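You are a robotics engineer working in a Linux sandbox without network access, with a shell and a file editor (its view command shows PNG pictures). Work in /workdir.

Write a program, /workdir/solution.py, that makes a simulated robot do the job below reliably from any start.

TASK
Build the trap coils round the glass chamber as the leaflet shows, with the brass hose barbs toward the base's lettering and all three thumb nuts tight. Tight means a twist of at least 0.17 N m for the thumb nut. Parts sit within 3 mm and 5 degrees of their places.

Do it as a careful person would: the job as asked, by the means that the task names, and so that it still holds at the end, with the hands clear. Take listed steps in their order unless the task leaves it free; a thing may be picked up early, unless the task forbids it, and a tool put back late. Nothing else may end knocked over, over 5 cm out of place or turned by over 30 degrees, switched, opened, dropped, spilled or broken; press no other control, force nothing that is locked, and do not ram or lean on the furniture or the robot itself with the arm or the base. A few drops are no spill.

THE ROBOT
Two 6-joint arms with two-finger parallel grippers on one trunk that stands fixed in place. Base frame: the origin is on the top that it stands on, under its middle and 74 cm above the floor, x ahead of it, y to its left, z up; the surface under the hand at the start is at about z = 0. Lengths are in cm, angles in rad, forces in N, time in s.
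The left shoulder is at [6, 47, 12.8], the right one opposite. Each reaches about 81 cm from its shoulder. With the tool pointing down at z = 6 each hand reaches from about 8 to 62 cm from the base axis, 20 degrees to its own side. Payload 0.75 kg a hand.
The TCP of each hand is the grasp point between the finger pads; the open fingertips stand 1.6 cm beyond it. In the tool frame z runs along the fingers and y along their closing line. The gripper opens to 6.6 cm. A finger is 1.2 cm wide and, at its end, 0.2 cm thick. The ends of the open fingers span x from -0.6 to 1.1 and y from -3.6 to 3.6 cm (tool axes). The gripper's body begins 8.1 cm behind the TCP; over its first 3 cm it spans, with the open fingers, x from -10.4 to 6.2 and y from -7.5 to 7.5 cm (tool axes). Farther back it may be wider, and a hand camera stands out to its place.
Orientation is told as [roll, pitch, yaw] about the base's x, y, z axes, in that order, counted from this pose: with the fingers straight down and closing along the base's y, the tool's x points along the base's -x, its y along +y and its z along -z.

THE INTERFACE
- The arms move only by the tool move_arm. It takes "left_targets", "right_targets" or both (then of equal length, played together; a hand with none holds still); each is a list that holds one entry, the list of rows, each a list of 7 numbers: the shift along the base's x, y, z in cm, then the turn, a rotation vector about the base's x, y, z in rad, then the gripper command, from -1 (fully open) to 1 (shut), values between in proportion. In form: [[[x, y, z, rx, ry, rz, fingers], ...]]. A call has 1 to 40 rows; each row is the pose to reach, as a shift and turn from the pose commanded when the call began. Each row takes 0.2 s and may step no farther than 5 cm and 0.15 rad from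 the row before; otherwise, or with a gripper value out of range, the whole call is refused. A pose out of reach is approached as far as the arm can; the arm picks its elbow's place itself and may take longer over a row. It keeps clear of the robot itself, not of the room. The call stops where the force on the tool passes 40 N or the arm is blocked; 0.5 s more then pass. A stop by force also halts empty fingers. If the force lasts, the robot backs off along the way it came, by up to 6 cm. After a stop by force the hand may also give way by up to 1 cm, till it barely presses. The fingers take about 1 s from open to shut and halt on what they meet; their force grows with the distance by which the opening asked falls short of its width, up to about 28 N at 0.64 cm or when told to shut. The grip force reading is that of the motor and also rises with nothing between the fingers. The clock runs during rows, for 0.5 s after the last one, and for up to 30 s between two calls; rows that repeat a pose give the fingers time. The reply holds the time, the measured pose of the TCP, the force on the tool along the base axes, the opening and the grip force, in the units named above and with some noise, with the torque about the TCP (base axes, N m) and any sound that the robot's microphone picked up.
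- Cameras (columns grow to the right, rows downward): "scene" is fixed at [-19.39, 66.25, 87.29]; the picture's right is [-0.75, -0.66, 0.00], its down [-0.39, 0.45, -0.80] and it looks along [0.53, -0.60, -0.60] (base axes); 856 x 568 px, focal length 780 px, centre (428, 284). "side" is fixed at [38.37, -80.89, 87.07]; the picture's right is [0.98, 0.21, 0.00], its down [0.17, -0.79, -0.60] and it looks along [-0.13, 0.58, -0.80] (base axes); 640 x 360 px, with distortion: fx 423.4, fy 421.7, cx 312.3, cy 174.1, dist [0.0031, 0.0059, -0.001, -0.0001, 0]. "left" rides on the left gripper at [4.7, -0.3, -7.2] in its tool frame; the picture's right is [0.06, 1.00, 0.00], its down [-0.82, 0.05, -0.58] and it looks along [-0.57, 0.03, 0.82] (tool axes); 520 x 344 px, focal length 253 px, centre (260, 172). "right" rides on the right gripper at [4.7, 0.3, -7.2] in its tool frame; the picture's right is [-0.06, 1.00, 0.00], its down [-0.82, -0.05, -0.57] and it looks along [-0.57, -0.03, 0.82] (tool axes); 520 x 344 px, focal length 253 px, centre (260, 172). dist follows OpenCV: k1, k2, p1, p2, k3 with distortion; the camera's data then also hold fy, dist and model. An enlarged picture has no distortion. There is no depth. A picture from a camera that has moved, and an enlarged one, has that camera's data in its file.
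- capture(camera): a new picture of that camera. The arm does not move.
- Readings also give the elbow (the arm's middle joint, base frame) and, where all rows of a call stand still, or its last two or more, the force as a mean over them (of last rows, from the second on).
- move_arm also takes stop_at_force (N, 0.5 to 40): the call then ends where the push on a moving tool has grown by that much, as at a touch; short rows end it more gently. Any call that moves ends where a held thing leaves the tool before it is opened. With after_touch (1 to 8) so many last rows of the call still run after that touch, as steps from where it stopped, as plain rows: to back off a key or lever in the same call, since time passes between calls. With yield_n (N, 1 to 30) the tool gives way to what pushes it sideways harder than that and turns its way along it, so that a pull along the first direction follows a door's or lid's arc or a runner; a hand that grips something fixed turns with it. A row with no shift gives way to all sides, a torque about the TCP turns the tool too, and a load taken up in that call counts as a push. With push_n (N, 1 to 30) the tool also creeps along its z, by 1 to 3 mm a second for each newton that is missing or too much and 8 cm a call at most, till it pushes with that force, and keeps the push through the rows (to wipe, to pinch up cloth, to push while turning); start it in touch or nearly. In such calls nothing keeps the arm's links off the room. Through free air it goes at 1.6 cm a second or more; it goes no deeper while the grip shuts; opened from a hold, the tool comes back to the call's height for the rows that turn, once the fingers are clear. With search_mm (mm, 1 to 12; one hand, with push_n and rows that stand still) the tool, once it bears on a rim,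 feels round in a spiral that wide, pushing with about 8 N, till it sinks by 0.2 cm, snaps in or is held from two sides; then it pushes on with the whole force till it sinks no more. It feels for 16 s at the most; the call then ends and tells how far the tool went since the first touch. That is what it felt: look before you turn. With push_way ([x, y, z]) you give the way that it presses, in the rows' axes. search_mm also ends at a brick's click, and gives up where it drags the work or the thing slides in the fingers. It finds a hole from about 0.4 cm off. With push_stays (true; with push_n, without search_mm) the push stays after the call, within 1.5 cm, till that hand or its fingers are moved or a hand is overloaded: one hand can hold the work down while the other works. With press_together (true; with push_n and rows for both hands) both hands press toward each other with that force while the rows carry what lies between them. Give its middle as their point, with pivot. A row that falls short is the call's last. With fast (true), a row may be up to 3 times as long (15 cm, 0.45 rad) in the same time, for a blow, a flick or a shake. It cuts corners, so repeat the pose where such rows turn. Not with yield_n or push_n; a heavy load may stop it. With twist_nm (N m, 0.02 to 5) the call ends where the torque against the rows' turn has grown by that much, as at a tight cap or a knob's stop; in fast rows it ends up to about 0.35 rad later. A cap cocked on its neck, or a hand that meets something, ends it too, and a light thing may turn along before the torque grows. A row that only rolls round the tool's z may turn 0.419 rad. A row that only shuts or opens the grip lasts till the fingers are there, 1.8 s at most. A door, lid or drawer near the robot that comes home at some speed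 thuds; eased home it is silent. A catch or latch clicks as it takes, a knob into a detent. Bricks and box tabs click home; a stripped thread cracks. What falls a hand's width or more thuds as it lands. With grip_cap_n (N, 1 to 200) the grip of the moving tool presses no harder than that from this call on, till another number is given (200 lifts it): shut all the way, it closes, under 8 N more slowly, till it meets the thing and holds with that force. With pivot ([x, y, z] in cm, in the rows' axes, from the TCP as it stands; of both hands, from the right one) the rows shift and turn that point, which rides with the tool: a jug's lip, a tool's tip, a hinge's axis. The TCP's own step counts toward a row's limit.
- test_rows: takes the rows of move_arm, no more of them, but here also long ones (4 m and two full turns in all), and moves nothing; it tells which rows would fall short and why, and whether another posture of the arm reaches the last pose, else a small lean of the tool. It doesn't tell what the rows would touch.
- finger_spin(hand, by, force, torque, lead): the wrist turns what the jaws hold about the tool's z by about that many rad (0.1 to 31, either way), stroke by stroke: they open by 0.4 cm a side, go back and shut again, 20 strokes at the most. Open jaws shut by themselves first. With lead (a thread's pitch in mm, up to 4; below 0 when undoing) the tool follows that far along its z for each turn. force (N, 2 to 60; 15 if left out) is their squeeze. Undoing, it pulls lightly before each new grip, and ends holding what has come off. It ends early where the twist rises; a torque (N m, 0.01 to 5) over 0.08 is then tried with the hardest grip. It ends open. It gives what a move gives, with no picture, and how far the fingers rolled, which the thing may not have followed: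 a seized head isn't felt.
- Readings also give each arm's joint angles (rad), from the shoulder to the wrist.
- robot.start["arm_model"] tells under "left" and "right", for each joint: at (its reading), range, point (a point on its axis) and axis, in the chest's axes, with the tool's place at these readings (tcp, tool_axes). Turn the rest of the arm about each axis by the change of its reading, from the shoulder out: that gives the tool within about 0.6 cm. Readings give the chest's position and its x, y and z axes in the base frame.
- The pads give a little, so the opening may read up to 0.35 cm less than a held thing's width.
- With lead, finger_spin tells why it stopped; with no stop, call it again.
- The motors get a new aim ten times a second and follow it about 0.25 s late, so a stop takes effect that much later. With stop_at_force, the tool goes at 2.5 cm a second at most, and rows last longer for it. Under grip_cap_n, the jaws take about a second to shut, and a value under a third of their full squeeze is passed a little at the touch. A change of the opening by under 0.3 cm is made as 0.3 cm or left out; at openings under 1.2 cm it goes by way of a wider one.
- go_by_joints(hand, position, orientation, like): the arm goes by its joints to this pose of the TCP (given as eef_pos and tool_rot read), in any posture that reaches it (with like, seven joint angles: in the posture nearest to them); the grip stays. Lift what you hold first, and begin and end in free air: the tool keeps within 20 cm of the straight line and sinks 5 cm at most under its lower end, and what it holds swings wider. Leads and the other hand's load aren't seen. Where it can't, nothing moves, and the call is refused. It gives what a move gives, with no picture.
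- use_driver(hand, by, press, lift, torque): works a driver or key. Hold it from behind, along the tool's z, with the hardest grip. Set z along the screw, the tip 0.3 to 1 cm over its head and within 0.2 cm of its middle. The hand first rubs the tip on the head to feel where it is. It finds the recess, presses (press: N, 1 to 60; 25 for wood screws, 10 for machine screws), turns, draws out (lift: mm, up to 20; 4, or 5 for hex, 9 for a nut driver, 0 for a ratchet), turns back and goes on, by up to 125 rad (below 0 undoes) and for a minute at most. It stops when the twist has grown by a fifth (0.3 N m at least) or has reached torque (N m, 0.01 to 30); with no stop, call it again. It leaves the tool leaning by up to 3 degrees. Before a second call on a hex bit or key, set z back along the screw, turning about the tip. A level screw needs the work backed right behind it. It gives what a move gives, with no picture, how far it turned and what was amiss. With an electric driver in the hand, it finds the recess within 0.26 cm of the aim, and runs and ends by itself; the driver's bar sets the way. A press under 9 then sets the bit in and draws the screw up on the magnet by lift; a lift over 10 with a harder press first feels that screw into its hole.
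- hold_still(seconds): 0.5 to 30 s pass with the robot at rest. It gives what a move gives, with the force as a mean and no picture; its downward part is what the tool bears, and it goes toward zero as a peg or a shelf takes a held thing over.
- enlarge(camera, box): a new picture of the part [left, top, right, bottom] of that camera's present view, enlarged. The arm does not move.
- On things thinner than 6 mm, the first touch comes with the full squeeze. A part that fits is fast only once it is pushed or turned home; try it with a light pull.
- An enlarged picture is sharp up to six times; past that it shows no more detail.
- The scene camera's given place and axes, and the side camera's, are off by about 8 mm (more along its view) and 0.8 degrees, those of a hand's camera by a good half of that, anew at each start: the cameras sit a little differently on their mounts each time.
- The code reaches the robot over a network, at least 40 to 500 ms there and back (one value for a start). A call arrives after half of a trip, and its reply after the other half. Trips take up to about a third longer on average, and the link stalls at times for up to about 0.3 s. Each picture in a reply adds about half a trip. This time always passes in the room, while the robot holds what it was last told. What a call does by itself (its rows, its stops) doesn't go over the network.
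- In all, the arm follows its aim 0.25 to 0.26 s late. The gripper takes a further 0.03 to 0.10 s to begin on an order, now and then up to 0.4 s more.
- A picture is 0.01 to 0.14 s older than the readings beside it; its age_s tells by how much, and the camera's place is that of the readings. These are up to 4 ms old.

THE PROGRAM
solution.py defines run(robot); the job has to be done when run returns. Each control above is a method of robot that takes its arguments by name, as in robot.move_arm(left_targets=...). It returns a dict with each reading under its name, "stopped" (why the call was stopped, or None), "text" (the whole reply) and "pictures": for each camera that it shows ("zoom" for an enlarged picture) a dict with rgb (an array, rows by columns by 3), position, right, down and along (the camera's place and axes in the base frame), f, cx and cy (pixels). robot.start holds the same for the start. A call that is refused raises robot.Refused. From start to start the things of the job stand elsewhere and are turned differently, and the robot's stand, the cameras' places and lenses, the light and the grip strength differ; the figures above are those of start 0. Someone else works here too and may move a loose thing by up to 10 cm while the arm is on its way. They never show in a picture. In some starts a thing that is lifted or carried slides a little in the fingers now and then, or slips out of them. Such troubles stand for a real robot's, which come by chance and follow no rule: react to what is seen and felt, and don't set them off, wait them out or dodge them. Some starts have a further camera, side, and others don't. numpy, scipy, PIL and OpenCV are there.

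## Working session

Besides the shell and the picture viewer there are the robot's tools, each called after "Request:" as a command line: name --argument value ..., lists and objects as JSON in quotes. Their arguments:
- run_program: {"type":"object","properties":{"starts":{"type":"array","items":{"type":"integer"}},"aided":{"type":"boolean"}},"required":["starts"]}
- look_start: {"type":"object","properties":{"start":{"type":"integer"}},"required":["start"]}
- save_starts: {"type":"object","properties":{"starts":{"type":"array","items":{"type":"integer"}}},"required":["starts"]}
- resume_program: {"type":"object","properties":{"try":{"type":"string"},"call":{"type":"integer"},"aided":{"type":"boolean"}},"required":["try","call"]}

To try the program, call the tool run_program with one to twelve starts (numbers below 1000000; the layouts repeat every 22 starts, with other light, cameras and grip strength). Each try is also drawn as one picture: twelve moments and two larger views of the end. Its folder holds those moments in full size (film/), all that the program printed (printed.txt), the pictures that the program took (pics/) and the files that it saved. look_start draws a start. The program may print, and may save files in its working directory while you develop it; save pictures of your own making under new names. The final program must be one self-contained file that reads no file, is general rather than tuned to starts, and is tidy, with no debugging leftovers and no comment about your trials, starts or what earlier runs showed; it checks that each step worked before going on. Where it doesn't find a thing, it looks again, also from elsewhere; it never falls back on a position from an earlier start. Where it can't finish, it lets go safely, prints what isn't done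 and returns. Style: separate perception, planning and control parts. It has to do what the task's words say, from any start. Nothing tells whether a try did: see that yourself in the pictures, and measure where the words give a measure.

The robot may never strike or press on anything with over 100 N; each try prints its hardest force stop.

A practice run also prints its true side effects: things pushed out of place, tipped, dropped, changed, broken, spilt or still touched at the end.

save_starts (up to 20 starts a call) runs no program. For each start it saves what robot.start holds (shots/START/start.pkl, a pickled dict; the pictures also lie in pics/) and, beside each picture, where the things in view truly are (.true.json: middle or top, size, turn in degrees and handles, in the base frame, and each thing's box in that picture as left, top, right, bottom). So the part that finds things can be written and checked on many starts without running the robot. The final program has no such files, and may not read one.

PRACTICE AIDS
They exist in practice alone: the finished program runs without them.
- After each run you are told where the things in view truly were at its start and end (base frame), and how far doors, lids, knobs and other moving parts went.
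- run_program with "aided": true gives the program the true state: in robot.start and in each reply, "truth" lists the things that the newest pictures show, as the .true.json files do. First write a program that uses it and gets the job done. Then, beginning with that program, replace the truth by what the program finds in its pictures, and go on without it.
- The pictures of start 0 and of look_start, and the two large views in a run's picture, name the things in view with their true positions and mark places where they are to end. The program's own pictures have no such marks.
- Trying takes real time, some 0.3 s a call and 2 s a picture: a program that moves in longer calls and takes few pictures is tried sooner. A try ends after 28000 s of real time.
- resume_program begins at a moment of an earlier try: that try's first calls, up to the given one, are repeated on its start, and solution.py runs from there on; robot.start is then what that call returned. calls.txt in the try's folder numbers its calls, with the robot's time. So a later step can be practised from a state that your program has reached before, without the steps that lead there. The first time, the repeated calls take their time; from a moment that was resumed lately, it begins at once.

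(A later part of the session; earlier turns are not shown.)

```bash
cd /workdir && cat src/d_table*
```

```text
# ======================================================================================
# PERCEPTION: the mat and what stands on it
# ======================================================================================
class Mat:
    """Where a view shows the bare green mat, and where something blue or brass."""

    def __init__(self, view):
        logs = np.log(cv2.GaussianBlur(view.rgb.astype(np.float32), (0, 0), 0.7) + 6)
        chroma = logs[..., ::2] - logs[..., 1:2]                    # red and blue against green
        green = np.all(chroma < -0.1, axis=2)
        for _ in range(3):
            usual = np.median(chroma[green], axis=0) if green.sum() > 200 else np.float32([-0.25, -0.33])
            green = np.all(np.abs(chroma - usual) < 0.1, axis=2)
        red, blue = np.moveaxis(chroma - usual, 2, 0)
        self.view = view
        self.bare = ((red > -0.2) & (red < 0.125) & (np.abs(blue) < 0.16)).astype(np.float32)
        self.blue = (blue > 0.55).astype(np.float32)
        self.brass = ((red > 0.22) & (blue < 0.0)).astype(np.float32)
        self.inland = cv2.distanceTransform(self.bare.astype(np.uint8), cv2.DIST_L2, 3)

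    def at(self, layer, points):
        """A layer's values where these points show; 0 for points out of view."""
        pixels = self.view.project(points)
        values, shown = np.zeros(pixels.shape[:-1], np.float32), self.view.contains(pixels)
        values[shown] = map_coordinates(layer, pixels[shown].T[::-1], order=1)
        return values

    def free(self, points, margin):
        """Which points have bare mat behind them and for so many cm all round."""
        distance = np.linalg.norm(points - self.view.camera[:3, 3], axis=-1)
        return self.at(self.inland, points) > 1 + margin * self.view.f / distance


def level_grid(low, high, cell):
    """Points (rows along x, columns along y) on the table's top."""
    xs, ys = (np.arange(a, b, cell) for a, b in zip(low, high))
    return np.dstack([*np.meshgrid(xs, ys, indexing="ij"), np.zeros((len(xs), len(ys)))])


def peaks(score, apart, keep):
    """Indices of the highest local maxima, the best first."""
    found = np.argwhere(score >= cv2.dilate(score, np.ones((2 * apart + 1,) * 2, np.uint8)))
    chosen = []
    for index in found[np.argsort(-score[tuple(found.T)], kind="stable")]:
        if all(np.abs(index - other).max() > apart for other in chosen):
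            chosen.append(index)
            if len(chosen) == keep:
                break
    return [tuple(index) for index in chosen]


def square_places(view, keep=4):
    """Poses at which a square of the base's size lies on the mat, in a view told in the robot's frame."""
    cell = 0.5
    grid = level_grid((0, -75), (85, 75), cell) + BASE_TOP / 2 * UP
    mat = Mat(view)
    seen = mat.at(1 - 2 * mat.bare, grid)
    offsets = level_grid((-13, -13), (13.1, 13.1), cell)
    yaws, scores = np.arange(0, 90, 6) * DEG, []
    for yaw in yaws:
        out = np.abs(offsets @ rot_z(yaw)).max(axis=2) - BASE_HALF
        inside, border = (out < -0.3) & (out > -3), (out > 0.7) & (out < 2.2)
        scores.append(cv2.filter2D(seen, -1, inside / inside.sum() - border / border.sum(), borderType=cv2.BORDER_CONSTANT))
    scores = np.array(scores)
    return [upright(*grid[index][:2], 0, yaws[scores[:, index[0], index[1]].argmax()])
            for index in peaks(scores.max(axis=0), 10, keep)]


def find_base(view):
    """The base's pose in the robot's frame, or None. Its rods tell which side is the lettered one."""
    prior = spread([0.02, 0.02, 0.1], 1.0)
    fits = [fit_shape(BASE, [view], T @ upright(0, 0, 0, k * 90 * DEG), prior, 0.9) for T in square_places(view) for k in range(4)]
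    best = max(fits, key=lambda fit: fit.support * (fit.count > 240))
    if best.support < 0.65 or best.count <= 240:
        return None
    return upright(*view.on_level(view.project(best.T[:3, 3]), 0)[:2], 0, yaw_of(best.T))


class Part:
    def __init__(self, kind, T, support=1.0):
        self.kind, self.T, self.support = kind, T, support


def on_table(T):
    return upright(T[0, 3], T[1, 3], 0, yaw_of(T))


def fit_standing(kind, views, start, reach):
    """Fits a part that stands on the table, about at the pose start."""
    prior = spread([0.004, 0.004, 0.08 if kind.ring else 0.001], [1.0, 1.0, 0.08])
    return fit_shape(kind.shape, views, start, prior, reach)


def find_near(kind, view, T, reach):
    """The best fit of a part that stands on the table within reach (cm) of the pose T."""
    starts = [T] + [upright(*view.on_level(view.project(apply(slid, kind.height * UP)), kind.height)[:2], 0, yaw_of(T))
                    for _, slid in slide_shape(kind.shape, view, T, reach)]
    return max((fit_standing(kind, [view], start, 0.5) for start in starts), key=lambda fit: fit.support)


def best_fit(shape, views, starts, prior, reaches):
    fits = (fit_shape(shape, views, start, prior, reach) for start in starts for reach in reaches)
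    return max(fits, key=lambda fit: fit.support)


def fit_held(kind, views, T, tool):
    """Fits a part in the fingers, where it may have slid down, swung or turned from the pose T."""
    prior = spread([0.06, 0.06, 0.06 if kind.ring else 0.001], 0.3)
    pads = tool @ upright(0, 0, 1.0)
    swings = [pads @ pose(rot_y(angle * DEG)) @ inverse(pads) for angle in (0, -3, 3)]
    turns = [upright(0, 0, 0, angle * DEG) for angle in (-4, 4, -8, 8) if kind.ring]
    starts = [swing @ T for swing in swings] + [T @ turn for turn in turns]
    starts += [shifted(T, -drop * UP) for drop in (0.3, 0.6, 0.9)]
    best = best_fit(kind.shape, views, starts, prior, (0.12, 0.35))
    starts = [swing @ shifted(best.T, -drop * UP) for swing in swings for drop in (0, 0.3)]
    return max(best, best_fit(kind.shape, views, starts, prior, (0.15,)), key=lambda fit: fit.support)


def fit_stacked(kind, views, T, lifts):
    """Fits a part that is on the rods or in the socket, about so far above the pose T."""
    prior = spread([0.03, 0.03, 0.01 if kind.ring else 0.001], [0.08, 0.08, 0.5])
    return best_fit(kind.shape, views, [shifted(T, lift * UP) for lift in lifts], prior, (0.12, 0.3))


def sight_base(views, doubt):
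    """Fits the base near the origin, given the covariance of where the camera should see it."""
    origin = np.eye(4)
    reach = min(3 * np.sqrt(np.diag(doubt))[3:].max() + 0.2, 7.0)
    starts = [origin] + [slid for _, slid in slide_shape(BASE, views[0], origin, reach) if reach > 0.5]
    return max((fit_shape(BASE, views, start, 4 * doubt, min(reach, 1.0), mean=origin) for start in starts),
               key=lambda fit: fit.support)


def barb_evidence(mats, T):
    """For a cooling plate's three like poses, how much speaks for the hose barbs being on that side."""
    barbs, flanks = (np.array([apply(T @ turn, points) for turn in COIL.turns]) for points in (BARBS, BESIDE_BARBS))
    return sum((2 * mat.at(mat.brass - mat.bare, barbs).mean(axis=1) + mat.at(mat.bare - 2 * mat.brass, flanks).mean(axis=1))
               for mat in mats)


class Survey:
    """Carves away all space through which some view sees the mat; what is left may be solid."""

    REACH, CELL, CEILING = 56.0, 0.2, 29

    def __init__(self, views):
        self.mats = [Mat(view) for view in views]

    def heights(self):
        """A grid of 1 cm and the height that things have at most at each of its points."""
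        grid = level_grid((-90, -90), (90, 90), 1.0)
        heights = np.full(grid.shape[:2], float(self.CEILING))
        for level in (0, 1, 2, 3, 4.5, 6, 8, 10, 12, 14, 17, 20, 23, 26):
            for mat in self.mats:
                unknown = heights > level
                heights[unknown] = np.where(mat.free(grid[unknown] + level * UP, 0.4), level, heights[unknown])
        return grid, heights

    def solid(self, grid, level):
        """From 1, where no view sees the mat through a point at this level, to 0."""
        return 1 - np.clip(sum(mat.at(mat.bare, grid + level * UP) for mat in self.mats) / 2.5, 0, 1)

    def best_views(self, kind, T, count=4):
        """The views that show most of a part at this pose, and from nearest."""
        outlines = [Outline(kind.shape, T, mat.view) for mat in self.mats]
        worth = [len(o.points) ** 2 * o.scale * self.amid_mat(mat, kind, T) for o, mat in zip(outlines, self.mats)]
        return [self.mats[k].view for k in np.argsort(worth)[::-1][:count] if worth[k] > 0]

    @staticmethod
    def amid_mat(mat, kind, T):
        around = apply(T, [[(kind.radius + 0.8) * heading(a) for a in np.arange(12) * 30 * DEG]])
        return float(mat.at(mat.bare, around).mean())

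    def parts(self):
        """All loose parts of the kit that can be made out, the surest first."""
        grid = level_grid((-self.REACH,) * 2, (self.REACH,) * 2, self.CELL)
        low = self.solid(grid, 0.5)
        low[np.abs(grid).max(axis=2) < BASE_HALF + 0.1] = 0
        rings = self.rings(grid, low)
        for ring in rings:
            near = np.linalg.norm(grid - ring.T[:3, 3], axis=2) < 8
            low[near] *= ring.kind.shape.distance(apply(inverse(ring.T), grid[near] + 0.5 * UP)) > 0.15
        return sorted(rings + self.small_parts(grid, low), key=lambda part: -part.support)

    def share(self, image, inner, outer):
        """For each cell, the image's mean over a ring of these radii round it."""
        radius = np.linalg.norm(level_grid((-6, -6), (6.1, 6.1), self.CELL), axis=2)
        kernel = ((radius >= inner) & (radius <= outer)).astype(np.float32)
        return cv2.filter2D(image.astype(np.float32), -1, kernel / kernel.sum())

    def rings(self, grid, low):
        score = self.share(low, 2.4, 3.9) - 0.4 * self.share(low, 0, 1.8) - 0.8 * self.share(low, 4.4, 5.4)
        found = []
        for index in peaks(score, 20, 8):
            if score[index] < 0.3:
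                break
            turns = [upright(*grid[index][:2], 0, yaw) for yaw in np.arange(0, 360, 4) * DEG]
            ears = self.solid(np.array([apply(T, np.vstack([RODS, 1.1 * RODS])) for T in turns]), 0.6).mean(axis=1)
            wall = np.array([apply(T, [[3.15, 0, 0.9]]) for T in turns])
            blue = sorted(mat.at(mat.blue, wall).mean() for mat in self.mats)[-2] > 0.4
            kind = PLATE if blue else COIL
            start = turns[gaussian_filter1d(ears, 1.5, mode="wrap").argmax()]
            if kind is PLATE:
                start = start @ COIL.turns[barb_evidence(self.mats, start).argmax()]
            fit = fit_standing(kind, self.best_views(kind, start), start, 0.8)
            found.append(Part(kind, on_table(fit.T), fit.support))
        return [part for part in found if part.support > LEAST_SUPPORT]

    def small_parts(self, grid, low):
        high, found = self.solid(grid, 2.8), []
        slim = np.minimum(self.share(low, 0, 0.6), self.share(high, 0, 0.6)) - self.share(low, 1.1, 1.8)
        wide = self.share(low, 0, 1.1) - self.share(low, 1.6, 2.2)
        for score, kinds in ((slim, [SPACER, GLASS]), (wide, [NUT, GLASS])):
            for index in peaks(score, 6, 16):
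                for kind in kinds if score[index] > 0.25 else ():
                    start = upright(*grid[index][:2])
                    fit = fit_standing(kind, self.best_views(kind, start), start, 0.7)
                    found.append(Part(kind, upright(*fit.T[:2, 3]), fit.support))
        chosen = []
        for part in sorted(found, key=lambda part: -part.support - 0.25 * (part.kind is GLASS)):    # its foot is like a nut
            if part.support > LEAST_SUPPORT and all(np.linalg.norm(part.T[:3, 3] - other.T[:3, 3]) > 1.3 for other in chosen):
                chosen.append(part)
        return chosen
```

```bash
cd /workdir && cat src/g_worker*
```

```text
FINGERTIPS = np.array([0.0, 0.0, 1.0])      # in the tool's frame
STROKE = 2.85                               # the wrist rolls so far to either side
TIGHT = 0.17                                # N m


class Worker:
    """One arm's skills: to look round, to take a part, to set it down, to stack it, to turn a nut."""

    def __init__(self, robot, side, stand):
        self.hand = Hand(robot, side, stand)
        self.room, self.views = None, []
        self.part, self.held = None, None           # the part in the fingers and its pose in the tool's frame

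    @property
    def planner(self):
        return Planner(self.hand.calibration, self.room)

    # ---- getting about
    def travel(self, q):
        planner = self.planner
        points = planner.outside(self.hand.width, 2.0)
        if self.part:
            points = np.vstack([points, apply(self.held, self.part.kind.shape.points[::4])])
        self.hand.follow(planner.route(self.hand.q, q, points, self.part), 12.0 if self.part else 18.0)

    def travel_to(self, T):
        q = self.hand.arm.joints(T, margin=0.0)
        if q is None:
            raise Trouble("the place is out of reach")
        self.travel(q)

    def rise(self, height, speed=5.0, free=True):
        self.hand.follow(self.planner.ascent(self.hand.q, self.hand.tool[2, 3] + height, np.inf, np.zeros((1, 3)))[1:], speed, free)

    def park(self):
        self.travel(self.planner.resting())

    # ---- looking
    def look_round(self, twist=0.0):
        self.hand.open_to(Hand.FULL_OPENING)
        self.views = []
        for q in list(self.planner.sweep(twist)):
            self.travel(q)
            self.views.append(self.hand.look())

    def calibrate(self, count):
        """Looks at the base from so many sides to learn where the hand and its camera truly are."""
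        hand, viewpoints = self.hand, self.planner.base_viewpoints()
        for _ in range(count + 4):
            if count == 0 or not viewpoints:
                break
            self.travel(viewpoints.pop(self.planner.most_telling(viewpoints, hand.q))[0])
            whole = hand.look()
            close = hand.look_closer(whole, 1.15 * BASE.points)
            close.blockers = whole.blockers = whole.blockers + self.stacked_blockers()
            fit = sight_base([whole, close], hand.calibration.doubt(whole.read))
            self.views.append(whole)
            if fit.support > 0.6 and fit.count > 250:
                hand.calibration.add(whole.read, inverse(whole.camera) @ fit.T, 4 * fit.covariance)
                count -= 1
        if count > 1:
            raise Trouble(f"the {hand.side} hand's camera does not make out the base")

    def placed_views(self):
        for view in self.views:
            self.hand.place_view(view)
        return self.views

    def closer(self, whole, kind, T):
        """A view and an enlargement of it round a part."""
        middle = kind.height / 2 * UP
        close = self.hand.look_closer(whole, apply(T, middle + 1.25 * (kind.shape.points - middle)), 2.2 if kind is NUT else 3.0)
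        close.blockers = whole.blockers
        return [whole, close]

    def stacked_blockers(self):
        return [(part.kind.shape, part.T, -0.03) for part in (self.room.placed if self.room else []) if part.kind is not GLASS]

    def stack_in_the_way(self, view):
        view.blockers += [(BASE, np.eye(4), -0.03)] + self.stacked_blockers()
        return view

    def locate(self, kind, T, reach):
        """The pose of a part that should stand on the table near T."""
        whole = self.stack_in_the_way(self.hand.look())
        near = on_table(find_near(kind, whole, T, reach).T)
        fit = fit_standing(kind, self.closer(whole, kind, near), near, 0.25)
        if fit.support < LEAST_SUPPORT:
            raise Trouble(f"the {kind.name} is no longer where it was")
        return on_table(fit.T) if kind.ring else upright(*fit.T[:2, 3], 0, yaw_of(T))

    def look_at_held(self, reach=0.3):
        """Measures how the part sits in the fingers; returns the view."""
        kind, whole = self.part.kind, self.stack_in_the_way(self.hand.look())
        T = self.hand.tool @ self.held
        fit = fit_held(kind, self.closer(whole, kind, T), T, reach)
        if fit.support < LEAST_SUPPORT or not self.holding():
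            raise Trouble(f"the {kind.name} does not sit in the fingers as it should")
        self.held = inverse(self.hand.tool) @ fit.T
        return whole

    def look_at_stacked(self, kind, T, lifts=(0, 0.4, 0.9)):
        whole = self.stack_in_the_way(self.hand.look())
        return fit_stacked(kind, self.closer(whole, kind, T), T, lifts)

    def base_as_seen(self, view):
        """The base's pose as a view past the held part shows it: the calibration's last small error."""
        view.blockers = [entry for entry in view.blockers if entry[0] is not BASE] + [(self.part.kind.shape, self.hand.tool @ self.held, 0.1)]
        fit = sight_base([view], self.hand.calibration.doubt(view.read) / 4)
        return fit.T if fit.support > 0.6 and fit.count > 60 else np.eye(4)

    # ---- taking and letting go
    def holding(self):
        return bool(self.part) and -0.3 < self.hand.width - HANDLING[self.part.kind].width < 0.25

    def take(self, plan):
        hand, part, kind, grip = self.hand, plan.part, plan.part.kind, plan.grip.T
        hand.open_to(HANDLING[kind].opening)
        self.travel_to(shifted(plan.start @ grip, Planner.LOOK_FROM * UP))
        T = self.locate(kind, plan.start, 1.5)
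        above = kind.height + 0.8 - apply(grip, (0, 0, 1.6))[2]
        hand.straight(shifted(T @ grip, above * UP))
        hand.settle(shifted(T @ grip, above * UP), FINGERTIPS, limits(1, 1.5, 0.12, 0.3))
        part.T = T = self.locate(kind, T, 0.6)
        self.close_on(part, T, grip)
        self.rise(4.0)
        self.look_at_held(0.5)
        self.room.loose.remove(part)

    def close_on(self, part, T, grip):
        hand = self.hand
        hand.straight(shifted(T @ grip, 0.15 * UP), 4.0)
        hand.settle(T @ grip, FINGERTIPS, limits(0.8, 1.2, 0.08, 0.08), tries=8)
        self.part, self.held = part, inverse(hand.tool) @ T
        hand.shut(HANDLING[part.kind].force)
        if not self.holding():
            raise Trouble(f"the fingers closed to {hand.width:.1f} cm, which is not the {part.kind.name}'s width")

    def let_go(self):
        """Opens the fingers a little and draws them off the part."""
        kind, tips = self.part.kind, apply(self.hand.tool, (0, 0, 1.6))
        top = (self.hand.tool @ self.held)[2, 3] + kind.height
        self.hand.open_to(HANDLING[kind].release)
        self.part = None
        self.rise(max(top - tips[2], 0) + 3.0, 4.0)

    def level(self, T):
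        """The pose T for the held part; a round part keeps the turn that it has in the fingers."""
        if self.part.kind.ring:
            return T
        R = (self.hand.tool @ self.held)[:3, :3]
        return pose(rot_between(R[:, 2], T[:3, 2]) @ R, T[:3, 3])

    def set_down(self, end):
        """Stands the held part on the mat."""
        hand, part = self.hand, self.part
        self.travel_to(shifted(end, 2.0 * UP) @ inverse(self.held))
        self.look_at_held()
        end = self.level(end)
        hand.settle(shifted(end, 0.5 * UP) @ inverse(self.held), self.held[:3, 3], limits(1, 3, 0.3, 0.15))
        hand.nudge(shifted(end, -0.1 * UP) @ inverse(self.held), self.held[:3, 3], limits(2, 3, 0.15, 0.1), free=False)
        part.T = on_table(hand.tool @ self.held)
        self.let_go()
        self.room.loose.append(part)
        part.T = self.locate(part.kind, part.T, 1.0)

    def back_off(self, other):
        """Gets clear after a trouble: sets down what is still held, and goes to rest."""
        hand = self.hand
        if self.holding():
            if np.abs((hand.tool @ self.held)[:2, 3]).max() < BASE_HALF:
                self.rise(max(ROD_TOP + 1.5 - (hand.tool @ self.held)[2, 3], 1.0), 3.0, free=False)
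            if self.part in self.room.loose:
                self.room.loose.remove(self.part)
            end = self.planner.put_away(self.part, self.held, other)
            if end is not None:
                self.set_down(end)
        if hand.fingers > 0.9 and hand.width > 0.2:
            hand.open_to(hand.width + 0.9)
        self.part = None
        if hand.tool[2, 3] < Planner.HIGH - 4:
            self.rise(3.0, 4.0, free=False)
        if np.abs(hand.q - self.planner.resting()).max() > 0.1 and self.views:
            self.park()

    # ---- stacking
    def enter(self, seat, end):
        """Starts the held part onto its rods or into the socket; returns end as it is now seen."""
        hand = self.hand
        clear = max([seat.entry] + [part.T[2, 3] + part.kind.height for part in self.room.placed]) + 1.4
        self.travel_to(at_height(end, clear) @ inverse(self.held))
        for aside in ((0, 0), (0, 0), (0.08, 0), (-0.04, 0.07), (-0.04, -0.07)):
            seen = self.level(self.base_as_seen(self.look_at_held()) @ end)
            hover = shifted(at_height(seen, seat.entry + 0.35), (*aside, 0))
            hand.settle(hover @ inverse(self.held), self.held[:3, 3], limits(0.6, 0.4 if seat.kind.ring else 3, 0.05, 0.15))
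            for depth in (0.8, 0.8):
                hand.nudge(at_height(hover, seat.entry - depth) @ inverse(self.held), self.held[:3, 3], limits(3, 1, 0.06, 0.1), free=False)
                if (hand.tool @ self.held)[2, 3] < seat.entry - 0.45:
                    break
            self.look_at_held()
            entered = hand.tool @ self.held
            if entered[2, 3] < seat.entry - 0.4 and tilt_of(entered) < 4 * DEG:
                return seen
            self.rise(seat.entry + 0.9 - entered[2, 3], 3.0, free=False)
        raise Trouble(f"the {seat.kind.name} does not go in")

    def lower(self, end):
        """Slides the held part down to end, in short steps so that a jam is felt early."""
        hand, jams = self.hand, 0
        while jams < 3:
            height = (hand.tool @ self.held)[2, 3]
            if height < end[2, 3] + 0.2:
                return
            goal = at_height(end, max(height - 2.5, end[2, 3]))
            hand.straight(goal @ inverse(self.held), 4.0, free=False)
            jams += (hand.tool @ self.held)[2, 3] > goal[2, 3] + 0.2

    def stack(self, seat, end):
        self.lower(self.enter(seat, end))
        self.let_go()
        fit = self.look_at_stacked(seat.kind, shifted(end, -seat.let_go * UP))
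        if not seat.is_filled_by(fit):
            raise Trouble(f"the {seat.kind.name} has not come to rest in its place")

    def finds_filled(self, seat):
        self.hand.open_to(Hand.FULL_OPENING)
        self.travel_to(self.planner.over_seat(seat))
        return seat.is_filled_by(self.look_at_stacked(seat.kind, seat.T))

    # ---- turning nuts
    def reach_round_nut(self, seat, height, roll, middle):
        """Puts the open fingers round a nut on its rod, with the wrist at this roll; returns the nut's height."""
        hand = self.hand
        goal = self.planner.over_nut(at_height(seat.T, height), roll, middle)
        if np.linalg.norm(hand.tool[:3, 3] - goal[:3, 3]) > 1.0:
            hand.open_to(HANDLING[NUT].release)
            self.travel_to(shifted(goal, 2.5 * UP))
            hand.settle(shifted(goal, 1.8 * UP), FINGERTIPS, limits(1, 5, 0.12, 0.3))
        else:
            hand.roll(roll - hand.q[5])
        fit = self.look_at_stacked(NUT, at_height(seat.T, height), (0, -0.3, 0.3))
        if fit.support < LEAST_SUPPORT:
            raise Trouble("there is no thumb nut on the rod")
        hand.settle(self.planner.over_nut(fit.T, roll, middle), FINGERTIPS, limits(0.8, 5, 0.06, 0.08), tries=8)
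        return fit.T[2, 3]

    def run_down(self, seat):
        """Spins a nut down its thread till it meets the plate; the last strokes are slow and firmly gripped."""
        hand, heights = self.hand, [seat.T[2, 3] + seat.let_go]
        for _ in range(14):
            heights.append(self.reach_round_nut(seat, heights[-1], -STROKE, 0.0))
            near = heights[-1] < seat.T[2, 3] + 0.2
            hand.shut(200 if near else 10)
            try:
                hand.roll(2 * STROKE, 0.15 if near else 0.34, twist_nm=0.11)
                met = len(heights) > 3 and heights[-1] > heights[-3] - 0.04
            except Stopped:
                met = True
            hand.open_to(HANDLING[NUT].release)
            if met and near:
                return self.rise(4.0)
        raise Trouble("the thumb nut does not run down its thread")

    def tighten(self, seat):
        """Turns a seated nut with the hardest grip till it is well past tight; returns the twist reached."""
        hand, best = self.hand, 0.0
        for _ in range(4):
            self.reach_round_nut(seat, seat.T[2, 3], -1.0, 0.1)
            friction = np.mean([self.turn_a_little() for _ in range(6)][1:])
            self.reach_round_nut(seat, seat.T[2, 3], hand.q[5], 0.25)
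            hand.shut(200)
            twists = [0.0, 0.0]
            for _ in range(13):                     # the fingers' hold comes and goes as they slip over the knurl
                twists = sorted(twists + [self.turn_a_little() - friction])
                if twists[-2] > TIGHT + 0.1 or abs(apply(inverse(hand.tool), seat.T[:3, 3])[0] - 0.25) > 0.35:
                    break
            hand.open_to(HANDLING[NUT].release)
            best = max(best, np.mean(twists[-2:]))
            if best > TIGHT + 0.04:
                break
        self.rise(4.0)
        return best

    def turn_a_little(self):
        self.hand.roll(0.085)
        return self.hand.twist
```

```bash
cd /workdir && cat src/e_plan*
```

```text
# ======================================================================================
# PLANNING
# ======================================================================================
class Seat:
    """A place in the stack. The part enters at the height entry and is let go so far above T."""

    def __init__(self, name, kind, T, entry=ROD_TOP, let_go=0.05):
        self.name, self.kind, self.T, self.entry, self.let_go = name, kind, T, entry, let_go

    def is_filled_by(self, fit):
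        """Whether a fitted part sits here; a nut does so from where its thread begins."""
        shift = fit.T[:3, 3] - self.T[:3, 3]
        return (fit.support > LEAST_SUPPORT and np.hypot(*shift[:2]) < 0.25 and tilt_of(fit.T) < 4 * DEG
                and -0.25 < shift[2] < (0.85 if self.kind is NUT else 0.25))


def leaflet_steps():
    def on_rods(kind, height, **more):
        return [Seat(f"{kind.name} {k + 1}", kind, upright(x, y, height), **more) for k, (x, y, _) in enumerate(RODS)]

    return [Seat("lower cooling plate", PLATE, upright(0, 0, 1.0), let_go=0.75),     # the fingers stay above the socket
            Seat("lower coil", COIL, upright(0, 0, 2.0), let_go=0.15),
            Seat("glass chamber", GLASS, upright(0, 0, 1.0), entry=SOCKET_TOP),
            *on_rods(SPACER, 3.8),
            Seat("upper coil", COIL, upright(0, 0, 7.4), let_go=0.15),
            Seat("upper cooling plate", PLATE, upright(0, 0, 9.2)),
            *on_rods(NUT, 10.2, let_go=0.5)]                                         # there the thread begins


class Grip:
    """A way to hold a part: the tool's pose in the part's frame, and what speaks against it."""

    def __init__(self, T, cost):
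        self.T, self.cost = T, cost


def ring_grips(sectors, tip):
    """One finger inside the ring's wall and one outside, between two ears."""
    for sector, aside, side, lean in itertools.product(sectors, (0, -12, 12, -20, 20, -28, 28), (-90, 90), (0, -12, 12, -24, 24)):
        R = rot_z((sector + aside + side) * DEG) @ rot_y(lean * DEG) @ DOWNWARD
        tips = (RING_INNER + RING_OUTER) / 2 * heading((sector + aside) * DEG) + (tip + 0.3 * abs(lean) * DEG) * UP
        yield Grip(pose(R, tips - R @ (0.25, 0, 1.6)), (lean / 22) ** 2 + (aside / 45) ** 2)


def round_grips(tips, leans, middle=0.2):
    """The part between the pads, with the fingertips at one of these heights."""
    for (rank, tip), lean in itertools.product(enumerate(tips), leans):
        R = rot_y(lean * DEG) @ DOWNWARD
        yield Grip(pose(R, (tip + 0.6 + 0.3 * abs(lean) * DEG) * UP - R @ (middle, 0, 1.0)), (lean / 26) ** 2 + 0.4 * rank)


class Handling:
    """How a kind is taken: its grips, its width in them, the openings before and after, the squeeze."""

    def __init__(self, grips, width, opening, release, force=200):
        self.grips = sorted(grips, key=lambda grip: grip.cost)
        self.width, self.opening, self.release, self.force = width, opening, release, force


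HANDLING = {
    PLATE: Handling(ring_grips((60, -60), 0.4), 1.9, 3.4, 2.7),
    COIL: Handling(ring_grips((60,), 0.7), 1.9, 3.4, 2.7),
    GLASS: Handling(round_grips((5.3,), (0, -10, 10, -20)), 2.0, 3.6, 2.8, force=12),
    SPACER: Handling(round_grips((1.8, 2.4), (0, -12, 12, -24, 24, -35)), 1.3, 3.0, 2.4),
    NUT: Handling(round_grips((0.3,), (0, -10, 10, -20, 20)), 2.4, 3.8, 3.3),
}


def block_points(near, far, spacing):
    """Points on the near end and the sides of a block between two rectangles (x0, x1, y0, y1, z)."""
    points = []
    for k, (x0, x1, y0, y1, z) in enumerate(np.linspace(near, far, int((near[4] - far[4]) / spacing / 2) + 2)):
        xs, ys = (np.linspace(a, b, int((b - a) / spacing) + 2) for a, b in ((x0, x1), (y0, y1)))
        points += [(x, y, z) for x in xs for y in ys if k == 0 or x in (x0, x1) or y in (y0, y1)]
    return points


def hand_points(opening, camera, spacing):
    """Points on the outside of the gripper, its camera and the wrist, in the tool's frame."""
    half, (x, y, z) = opening / 2, camera
    finger = np.array(block_points((-0.25, 0.85, half, half + 0.2, 1.6), (-1, 2, half, half + 2.45, -4), 0.7 * spacing)
                      + block_points((-1, 2, half, half + 4, -3.9), (-1.6, 2.2, half, half + 4, -7.8), 1.5 * spacing))
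    body = (block_points((-3.3, 1.7, -7.5, 7.5, -7.86), (-3.3, 1.7, -7.5, 7.5, -11), spacing)
            + block_points((-10.4, -3.3, -3.5, 3.5, -8.5), (-10.4, -3.3, -3.5, 3.5, -14), 1.3 * spacing)
            + block_points((1.7, 5.6, -0.6, 0.6, -7.6), (1.7, 6.2, -0.6, 0.6, -11), spacing)
            + block_points((x - 0.6, x + 0.7, y - 0.7, y + 0.7, z + 0.5), (x - 0.6, x + 1.4, y - 0.8, y + 0.8, z - 1.5), spacing)
            + block_points((-5, 6.2, -5, 5, -11), (-4, 4, -4, 4, -24), 2.5))
    return np.vstack([finger, finger * [1, -1, 1], body])


class Room:
    """Tells how far points are from the known things, and from whatever else the survey left solid."""

    FAR = 4.0

    def __init__(self, survey, loose, placed):
        self.loose, self.placed = loose, placed
        self.grid, heights = survey.heights()
        heights[(np.abs(self.grid).max(axis=2) < BASE_HALF + 2.5) & (heights < 21)] = 0
        explained = np.abs(self.grid).max(axis=2) < BASE_HALF + 5
        for part in loose:
            apart = np.linalg.norm(self.grid - part.T[:3, 3], axis=2) - part.kind.radius
            heights[(apart < 1.5 + 0.7 * part.kind.height) & (heights < part.kind.height + 6)] = 0
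            explained |= apart < 3.5 + part.kind.height
        patches = cv2.connectedComponents((heights > 0).astype(np.uint8))[1]
        heights[~np.isin(patches, patches[~explained])] = 0         # what the known things hid from view
        solid = np.arange(survey.CEILING + 10) + 0.5 < heights[..., None]
        self.field = np.where(solid, 0.5 - distance_transform_edt(solid), distance_transform_edt(~solid) - 0.5)

    def to_known(self, points, without=None):
        gaps = np.minimum(points[:, 2], self.FAR)
        things = [(part.kind.shape, part.T, part.kind.radius + part.kind.height / 2, part.kind.height / 2)
                  for part in self.loose + self.placed if part is not without]
        for shape, T, radius, middle in things + [(BASE, np.eye(4), 11.5, 5.0)]:
            near = np.sum((points - apply(T, middle * UP)) ** 2, axis=1) < (radius + self.FAR) ** 2
            if near.any():
                gaps[near] = np.minimum(gaps[near], shape.distance(apply(inverse(T), points[near])))
        return gaps

    def to_unknown(self, points):
        return map_coordinates(self.field, (points - self.grid[0, 0] - 0.5 * UP).T, order=1, mode="nearest")


class Plan:
    """A part is taken at the pose start with a grip, and let go at the pose end."""

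    def __init__(self, part, grip, start, end, cost):
        self.part, self.grip, self.start, self.end, self.cost = part, grip, start, end, cost


class Planner:
    """Chooses grips, ways and viewpoints for one arm. Without a room it keeps above everything."""

    LOOK_FROM = 7.0                         # a part is looked at from so far above its grip
    HIGH = 33.0                             # nothing on the table reaches up to the TCP at this height

    def __init__(self, calibration, room=None):
        self.calibration, self.room = calibration, room
        self.arm = calibration.arm.standing(calibration.stand)
        self.shoulder = apply(self.arm.stand, self.arm.shoulder) * [1, 1, 0]

    def outside(self, opening, spacing=0.7):
        return hand_points(opening, self.calibration.mount[:3, 3], spacing)

    # ---- grips
    def crowding(self, T, points, without=None):
        """A cost for how near the hand at T comes to other things; infinite if it would touch."""
        placed = apply(T, points)
        wanted = np.interp(-points[:, 2], (-1.6, 0, 8), (0.25, 0.6, 0.9))
        known = np.min(self.room.to_known(placed, without) / wanted)
        unknown = np.min(self.room.to_unknown(placed))
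        if known < 0.1 or unknown < -3:
            return np.inf
        return 3 * max(1 - known, 0) ** 2 + 0.15 * max(2 - known, 0) + 0.2 * max(2 - unknown, 0) ** 2

    def awkwardness(self, T, rise):
        """A cost for the arm's posture at T and so far above it; infinite if out of reach."""
        cost = 0.0
        for height in (0, rise):
            q = self.arm.joints(shifted(T, height * UP))
            if q is None or abs(q[5]) > 2.75:
                return np.inf
            cost += 0.02 * abs(q[5]) + 1.5 * max(0.55 - q[2], 0) + 0.3 * max(abs(q[3]) - 0.4, 0)
        return cost

    def best_pose(self, poses, grip, rise, points, without):
        best, lowest = None, np.inf
        for T in poses:
            cost = self.awkwardness(T @ grip.T, rise)
            if cost < lowest:
                cost += self.crowding(T @ grip.T, points, without)
            if cost < lowest:
                best, lowest = T, cost
        return best, lowest

    def transfer(self, part, ends, rise):
        """The best plan to bring the part to one of the poses ends, coming down by rise; or None."""
        handling, best = HANDLING[part.kind], None
        opened, released = self.outside(handling.opening), self.outside(handling.release)
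        for grip in handling.grips:
            if best and grip.cost > best.cost:
                break
            start, taking = self.best_pose([part.T @ turn for turn in part.kind.turns], grip, self.LOOK_FROM, opened, part)
            end, leaving = self.best_pose(ends if taking < np.inf else [], grip, rise, released, part)
            if grip.cost + taking + leaving < (best.cost if best else np.inf):
                best = Plan(part, grip, start, end, grip.cost + taking + leaving)
        return best

    def to_seat(self, part, seat):
        end = shifted(seat.T, seat.let_go * UP)
        return self.transfer(part, [end @ turn for turn in part.kind.turns], seat.entry + 1.5 - end[2, 3])

    def roomy_spots(self, kind, other, without=None):
        """Poses for setting a part down on bare mat within easy reach of this arm and the other."""
        points = self.room.grid[::2, ::2].reshape(-1, 3)
        strain = sum(np.maximum(np.abs(np.linalg.norm(points - planner.shoulder, axis=1) - 39) - 11, 0) for planner in (self, other))
        points, strain = points[strain < 14], strain[strain < 14]
        gaps = np.minimum(self.room.to_unknown(points + 0.5 * UP), np.abs(points).max(axis=1) - BASE_HALF - 1)
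        for part in self.room.loose:
            if part is not without:
                gaps = np.minimum(gaps, np.linalg.norm(points - part.T[:3, 3], axis=1) - part.kind.radius)
        worth = np.where(gaps > kind.radius + 1.2, np.minimum(gaps - kind.radius, 7) - 0.35 * strain, -np.inf)
        best = [k for k in np.argsort(-worth)[:6:2] if worth[k] > -np.inf]
        return [upright(*points[k, :2], 0, yaw) for k in best for yaw in np.arange(0, 360, 45) * DEG]

    def put_away(self, part, held, other):
        """A pose on the mat for a part that is held at this pose in the tool's frame; or None."""
        points = self.outside(HANDLING[part.kind].release)
        return self.best_pose(self.roomy_spots(part.kind, other, part), Grip(inverse(held), 0), 3.0, points, part)[0]

    def over_nut(self, T, roll, middle):
        """The upright tool round a nut at T, with the wrist at this roll and the nut at x = middle."""
        over = pose(DOWNWARD, T[:3, 3] + 1.9 * UP)
        return over @ upright(0, 0, 0, roll - self.arm.joints(over, strict=False)[5]) @ upright(-middle, 0)

    def distance_to(self, part):
        return np.linalg.norm(part.T[:3, 3] - self.shoulder)

    # ---- ways
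    def drawn_in(self, T, radius=np.inf):
        """Joint angles for T, or for the nearest pose toward the shoulder that is within reach and radius."""
        outward = T[:3, 3] * [1, 1, 0] - self.shoulder
        distance = np.linalg.norm(outward)
        way = 1.0 if distance < 30 else -1.0
        for change in min(radius - distance, 0) + way * np.arange(0, 30, 1.0):
            q = self.arm.joints(shifted(T, change * unit(outward)), margin=0.03)
            if q is not None:
                return q
        return None

    def ascent(self, q, lowest, radius, points):
        """Waypoints from q straight up till the lowest of the points is at that height, then inward."""
        T, path = self.arm.tool(q), [q]
        rise = max(lowest - apply(T, points)[:, 2].min(), 0)
        steps = [self.drawn_in(shifted(T, height * UP)) for height in np.linspace(0, rise, int(rise / 2) + 2)[1:]] if rise else []
        for step in steps + ([self.drawn_in(shifted(T, rise * UP), radius)] if radius < np.inf else []):
            if step is not None:
                path.append(np.r_[step[:5], path[-1][5] + wrap(step[5] - path[-1][5])])
        return path

    def route(self, start, goal, points, without=None):
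        """Joint waypoints from start to goal that keep the points (tool frame) best clear of everything."""
        best, lowest = None, np.inf
        for level, radius in itertools.product((9.5, 14.5, 21, 30.5) if self.room else (30.5,), (np.inf, 46, 38, 30)):
            corners = self.ascent(start, level, radius, points) + self.ascent(goal, level, radius, points)[::-1]
            path = [q for a, b in zip(corners, corners[1:]) for q in np.linspace(a, b, int(np.abs(b - a).max() / 0.08) + 2)[1:]]
            tools = np.array([self.arm.tool(q) for q in [start] + path])
            steps = np.linalg.norm(np.diff(tools[:, :3, 3], axis=0), axis=1)
            cost = 0.02 * steps.sum()
            if self.room and cost < lowest:
                swept = np.concatenate([apply(T, points) for T in tools[1:]])
                known, unknown = (gaps.reshape(len(path), -1).min(axis=1)
                                  for gaps in (self.room.to_known(swept, without), self.room.to_unknown(swept)))
                cost += (steps + 0.3) @ (np.maximum(2.5 - known, 0) ** 2 + 0.3 * np.maximum(3 - unknown, 0) ** 2)
            if cost < lowest:
                best, lowest = path, cost
        return best

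    def resting(self):
        return self.arm.joints(self.arm.stand @ pose(DOWNWARD, self.arm.shoulder * [1, 1, 0] + (24, 0, self.HIGH)))

    # ---- viewpoints
    def over_seat(self, seat):
        """A pose from which the camera looks down on a seat, a little from the arm's side."""
        R = rot_z(np.arctan2(*-self.shoulder[1::-1])) @ DOWNWARD
        height = max(seat.T[2, 3] + seat.kind.height + 16, ROD_TOP + 12)
        camera = at_height(seat.T, height)[:3, 3] + 0.27 * (height - seat.T[2, 3] - seat.kind.height) * R[:, 0]
        return pose(R, camera - R @ self.calibration.mount[:3, 3])

    def sweep(self, twist=0.0):
        """High poses from which the camera sees all of the table that the arm works on."""
        inward = -np.sign(self.arm.shoulder[1])
        for radius, waist, lean, roll in ((30, 5, 0, 0), (18, 0, 6, 0), (18, 65, 6, 0), (30, 80, 0, 0), (28, 65, -6, 150),
                                          (38, 45, 0, 90), (30, 45, 0, 0), (44, 72, -9, 0), (44, 55, -14, 0), (38, 62, 0, -90),
                                          (44, 30, -9, 0), (44, 0, -9, 0), (38, -12, 0, 90), (36, 15, 0, -90)):
            waist = inward * (waist * DEG + twist)
            R = rot_z(waist) @ rot_y(lean * DEG) @ rot_z(inward * roll * DEG) @ DOWNWARD
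            T = pose(R, self.arm.shoulder * [1, 1, 0] + radius * heading(waist) + self.HIGH * UP)
            q = self.arm.joints(self.arm.stand @ T)
            if q is not None:
                yield q

    def base_viewpoints(self):
        """Joint angles from which the camera has the base in the free part of its picture, and its distances."""
        found, points, free_view = [], self.outside(6.6, 2.0), unit([-0.36, 0, 0.93])
        for slant, side, distance, spin in itertools.product((8, 22, 38, 50), range(0, 360, 45), (25, 33, 44, 52), range(0, 360, 45)):
            back, R = rot_z(side * DEG) @ rot_y(slant * DEG) @ UP, rot_z(spin * DEG) @ DOWNWARD
            R = rot_between(R @ free_view, -back) @ R
            T = pose(R, 3 * UP + distance * back - R @ self.calibration.mount[:3, 3])
            q = self.arm.joints(T)
            if q is not None and R[2, 2] < -0.72:
                placed = apply(T, points)
                if placed[:, 2].min() > 30 or self.room and placed[:, 2].min() > 15 and self.room.to_unknown(placed).min() > 4:
                    found.append((q, distance))
        return found

    def most_telling(self, viewpoints, q):
        """Of these viewpoints, the index of the one that would teach the calibration most."""
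        gains = []
        for there, distance in viewpoints:
            slopes, noise = self.calibration.slopes(there), spread(0.004 * DEG * distance, 0.0014 * distance)
            gain = np.linalg.slogdet(np.eye(6) + np.linalg.solve(noise, slopes @ self.calibration.covariance @ slopes.T))[1]
            gains.append(gain - 0.25 * np.abs(there - q).max())
        return int(np.argmax(gains))
```

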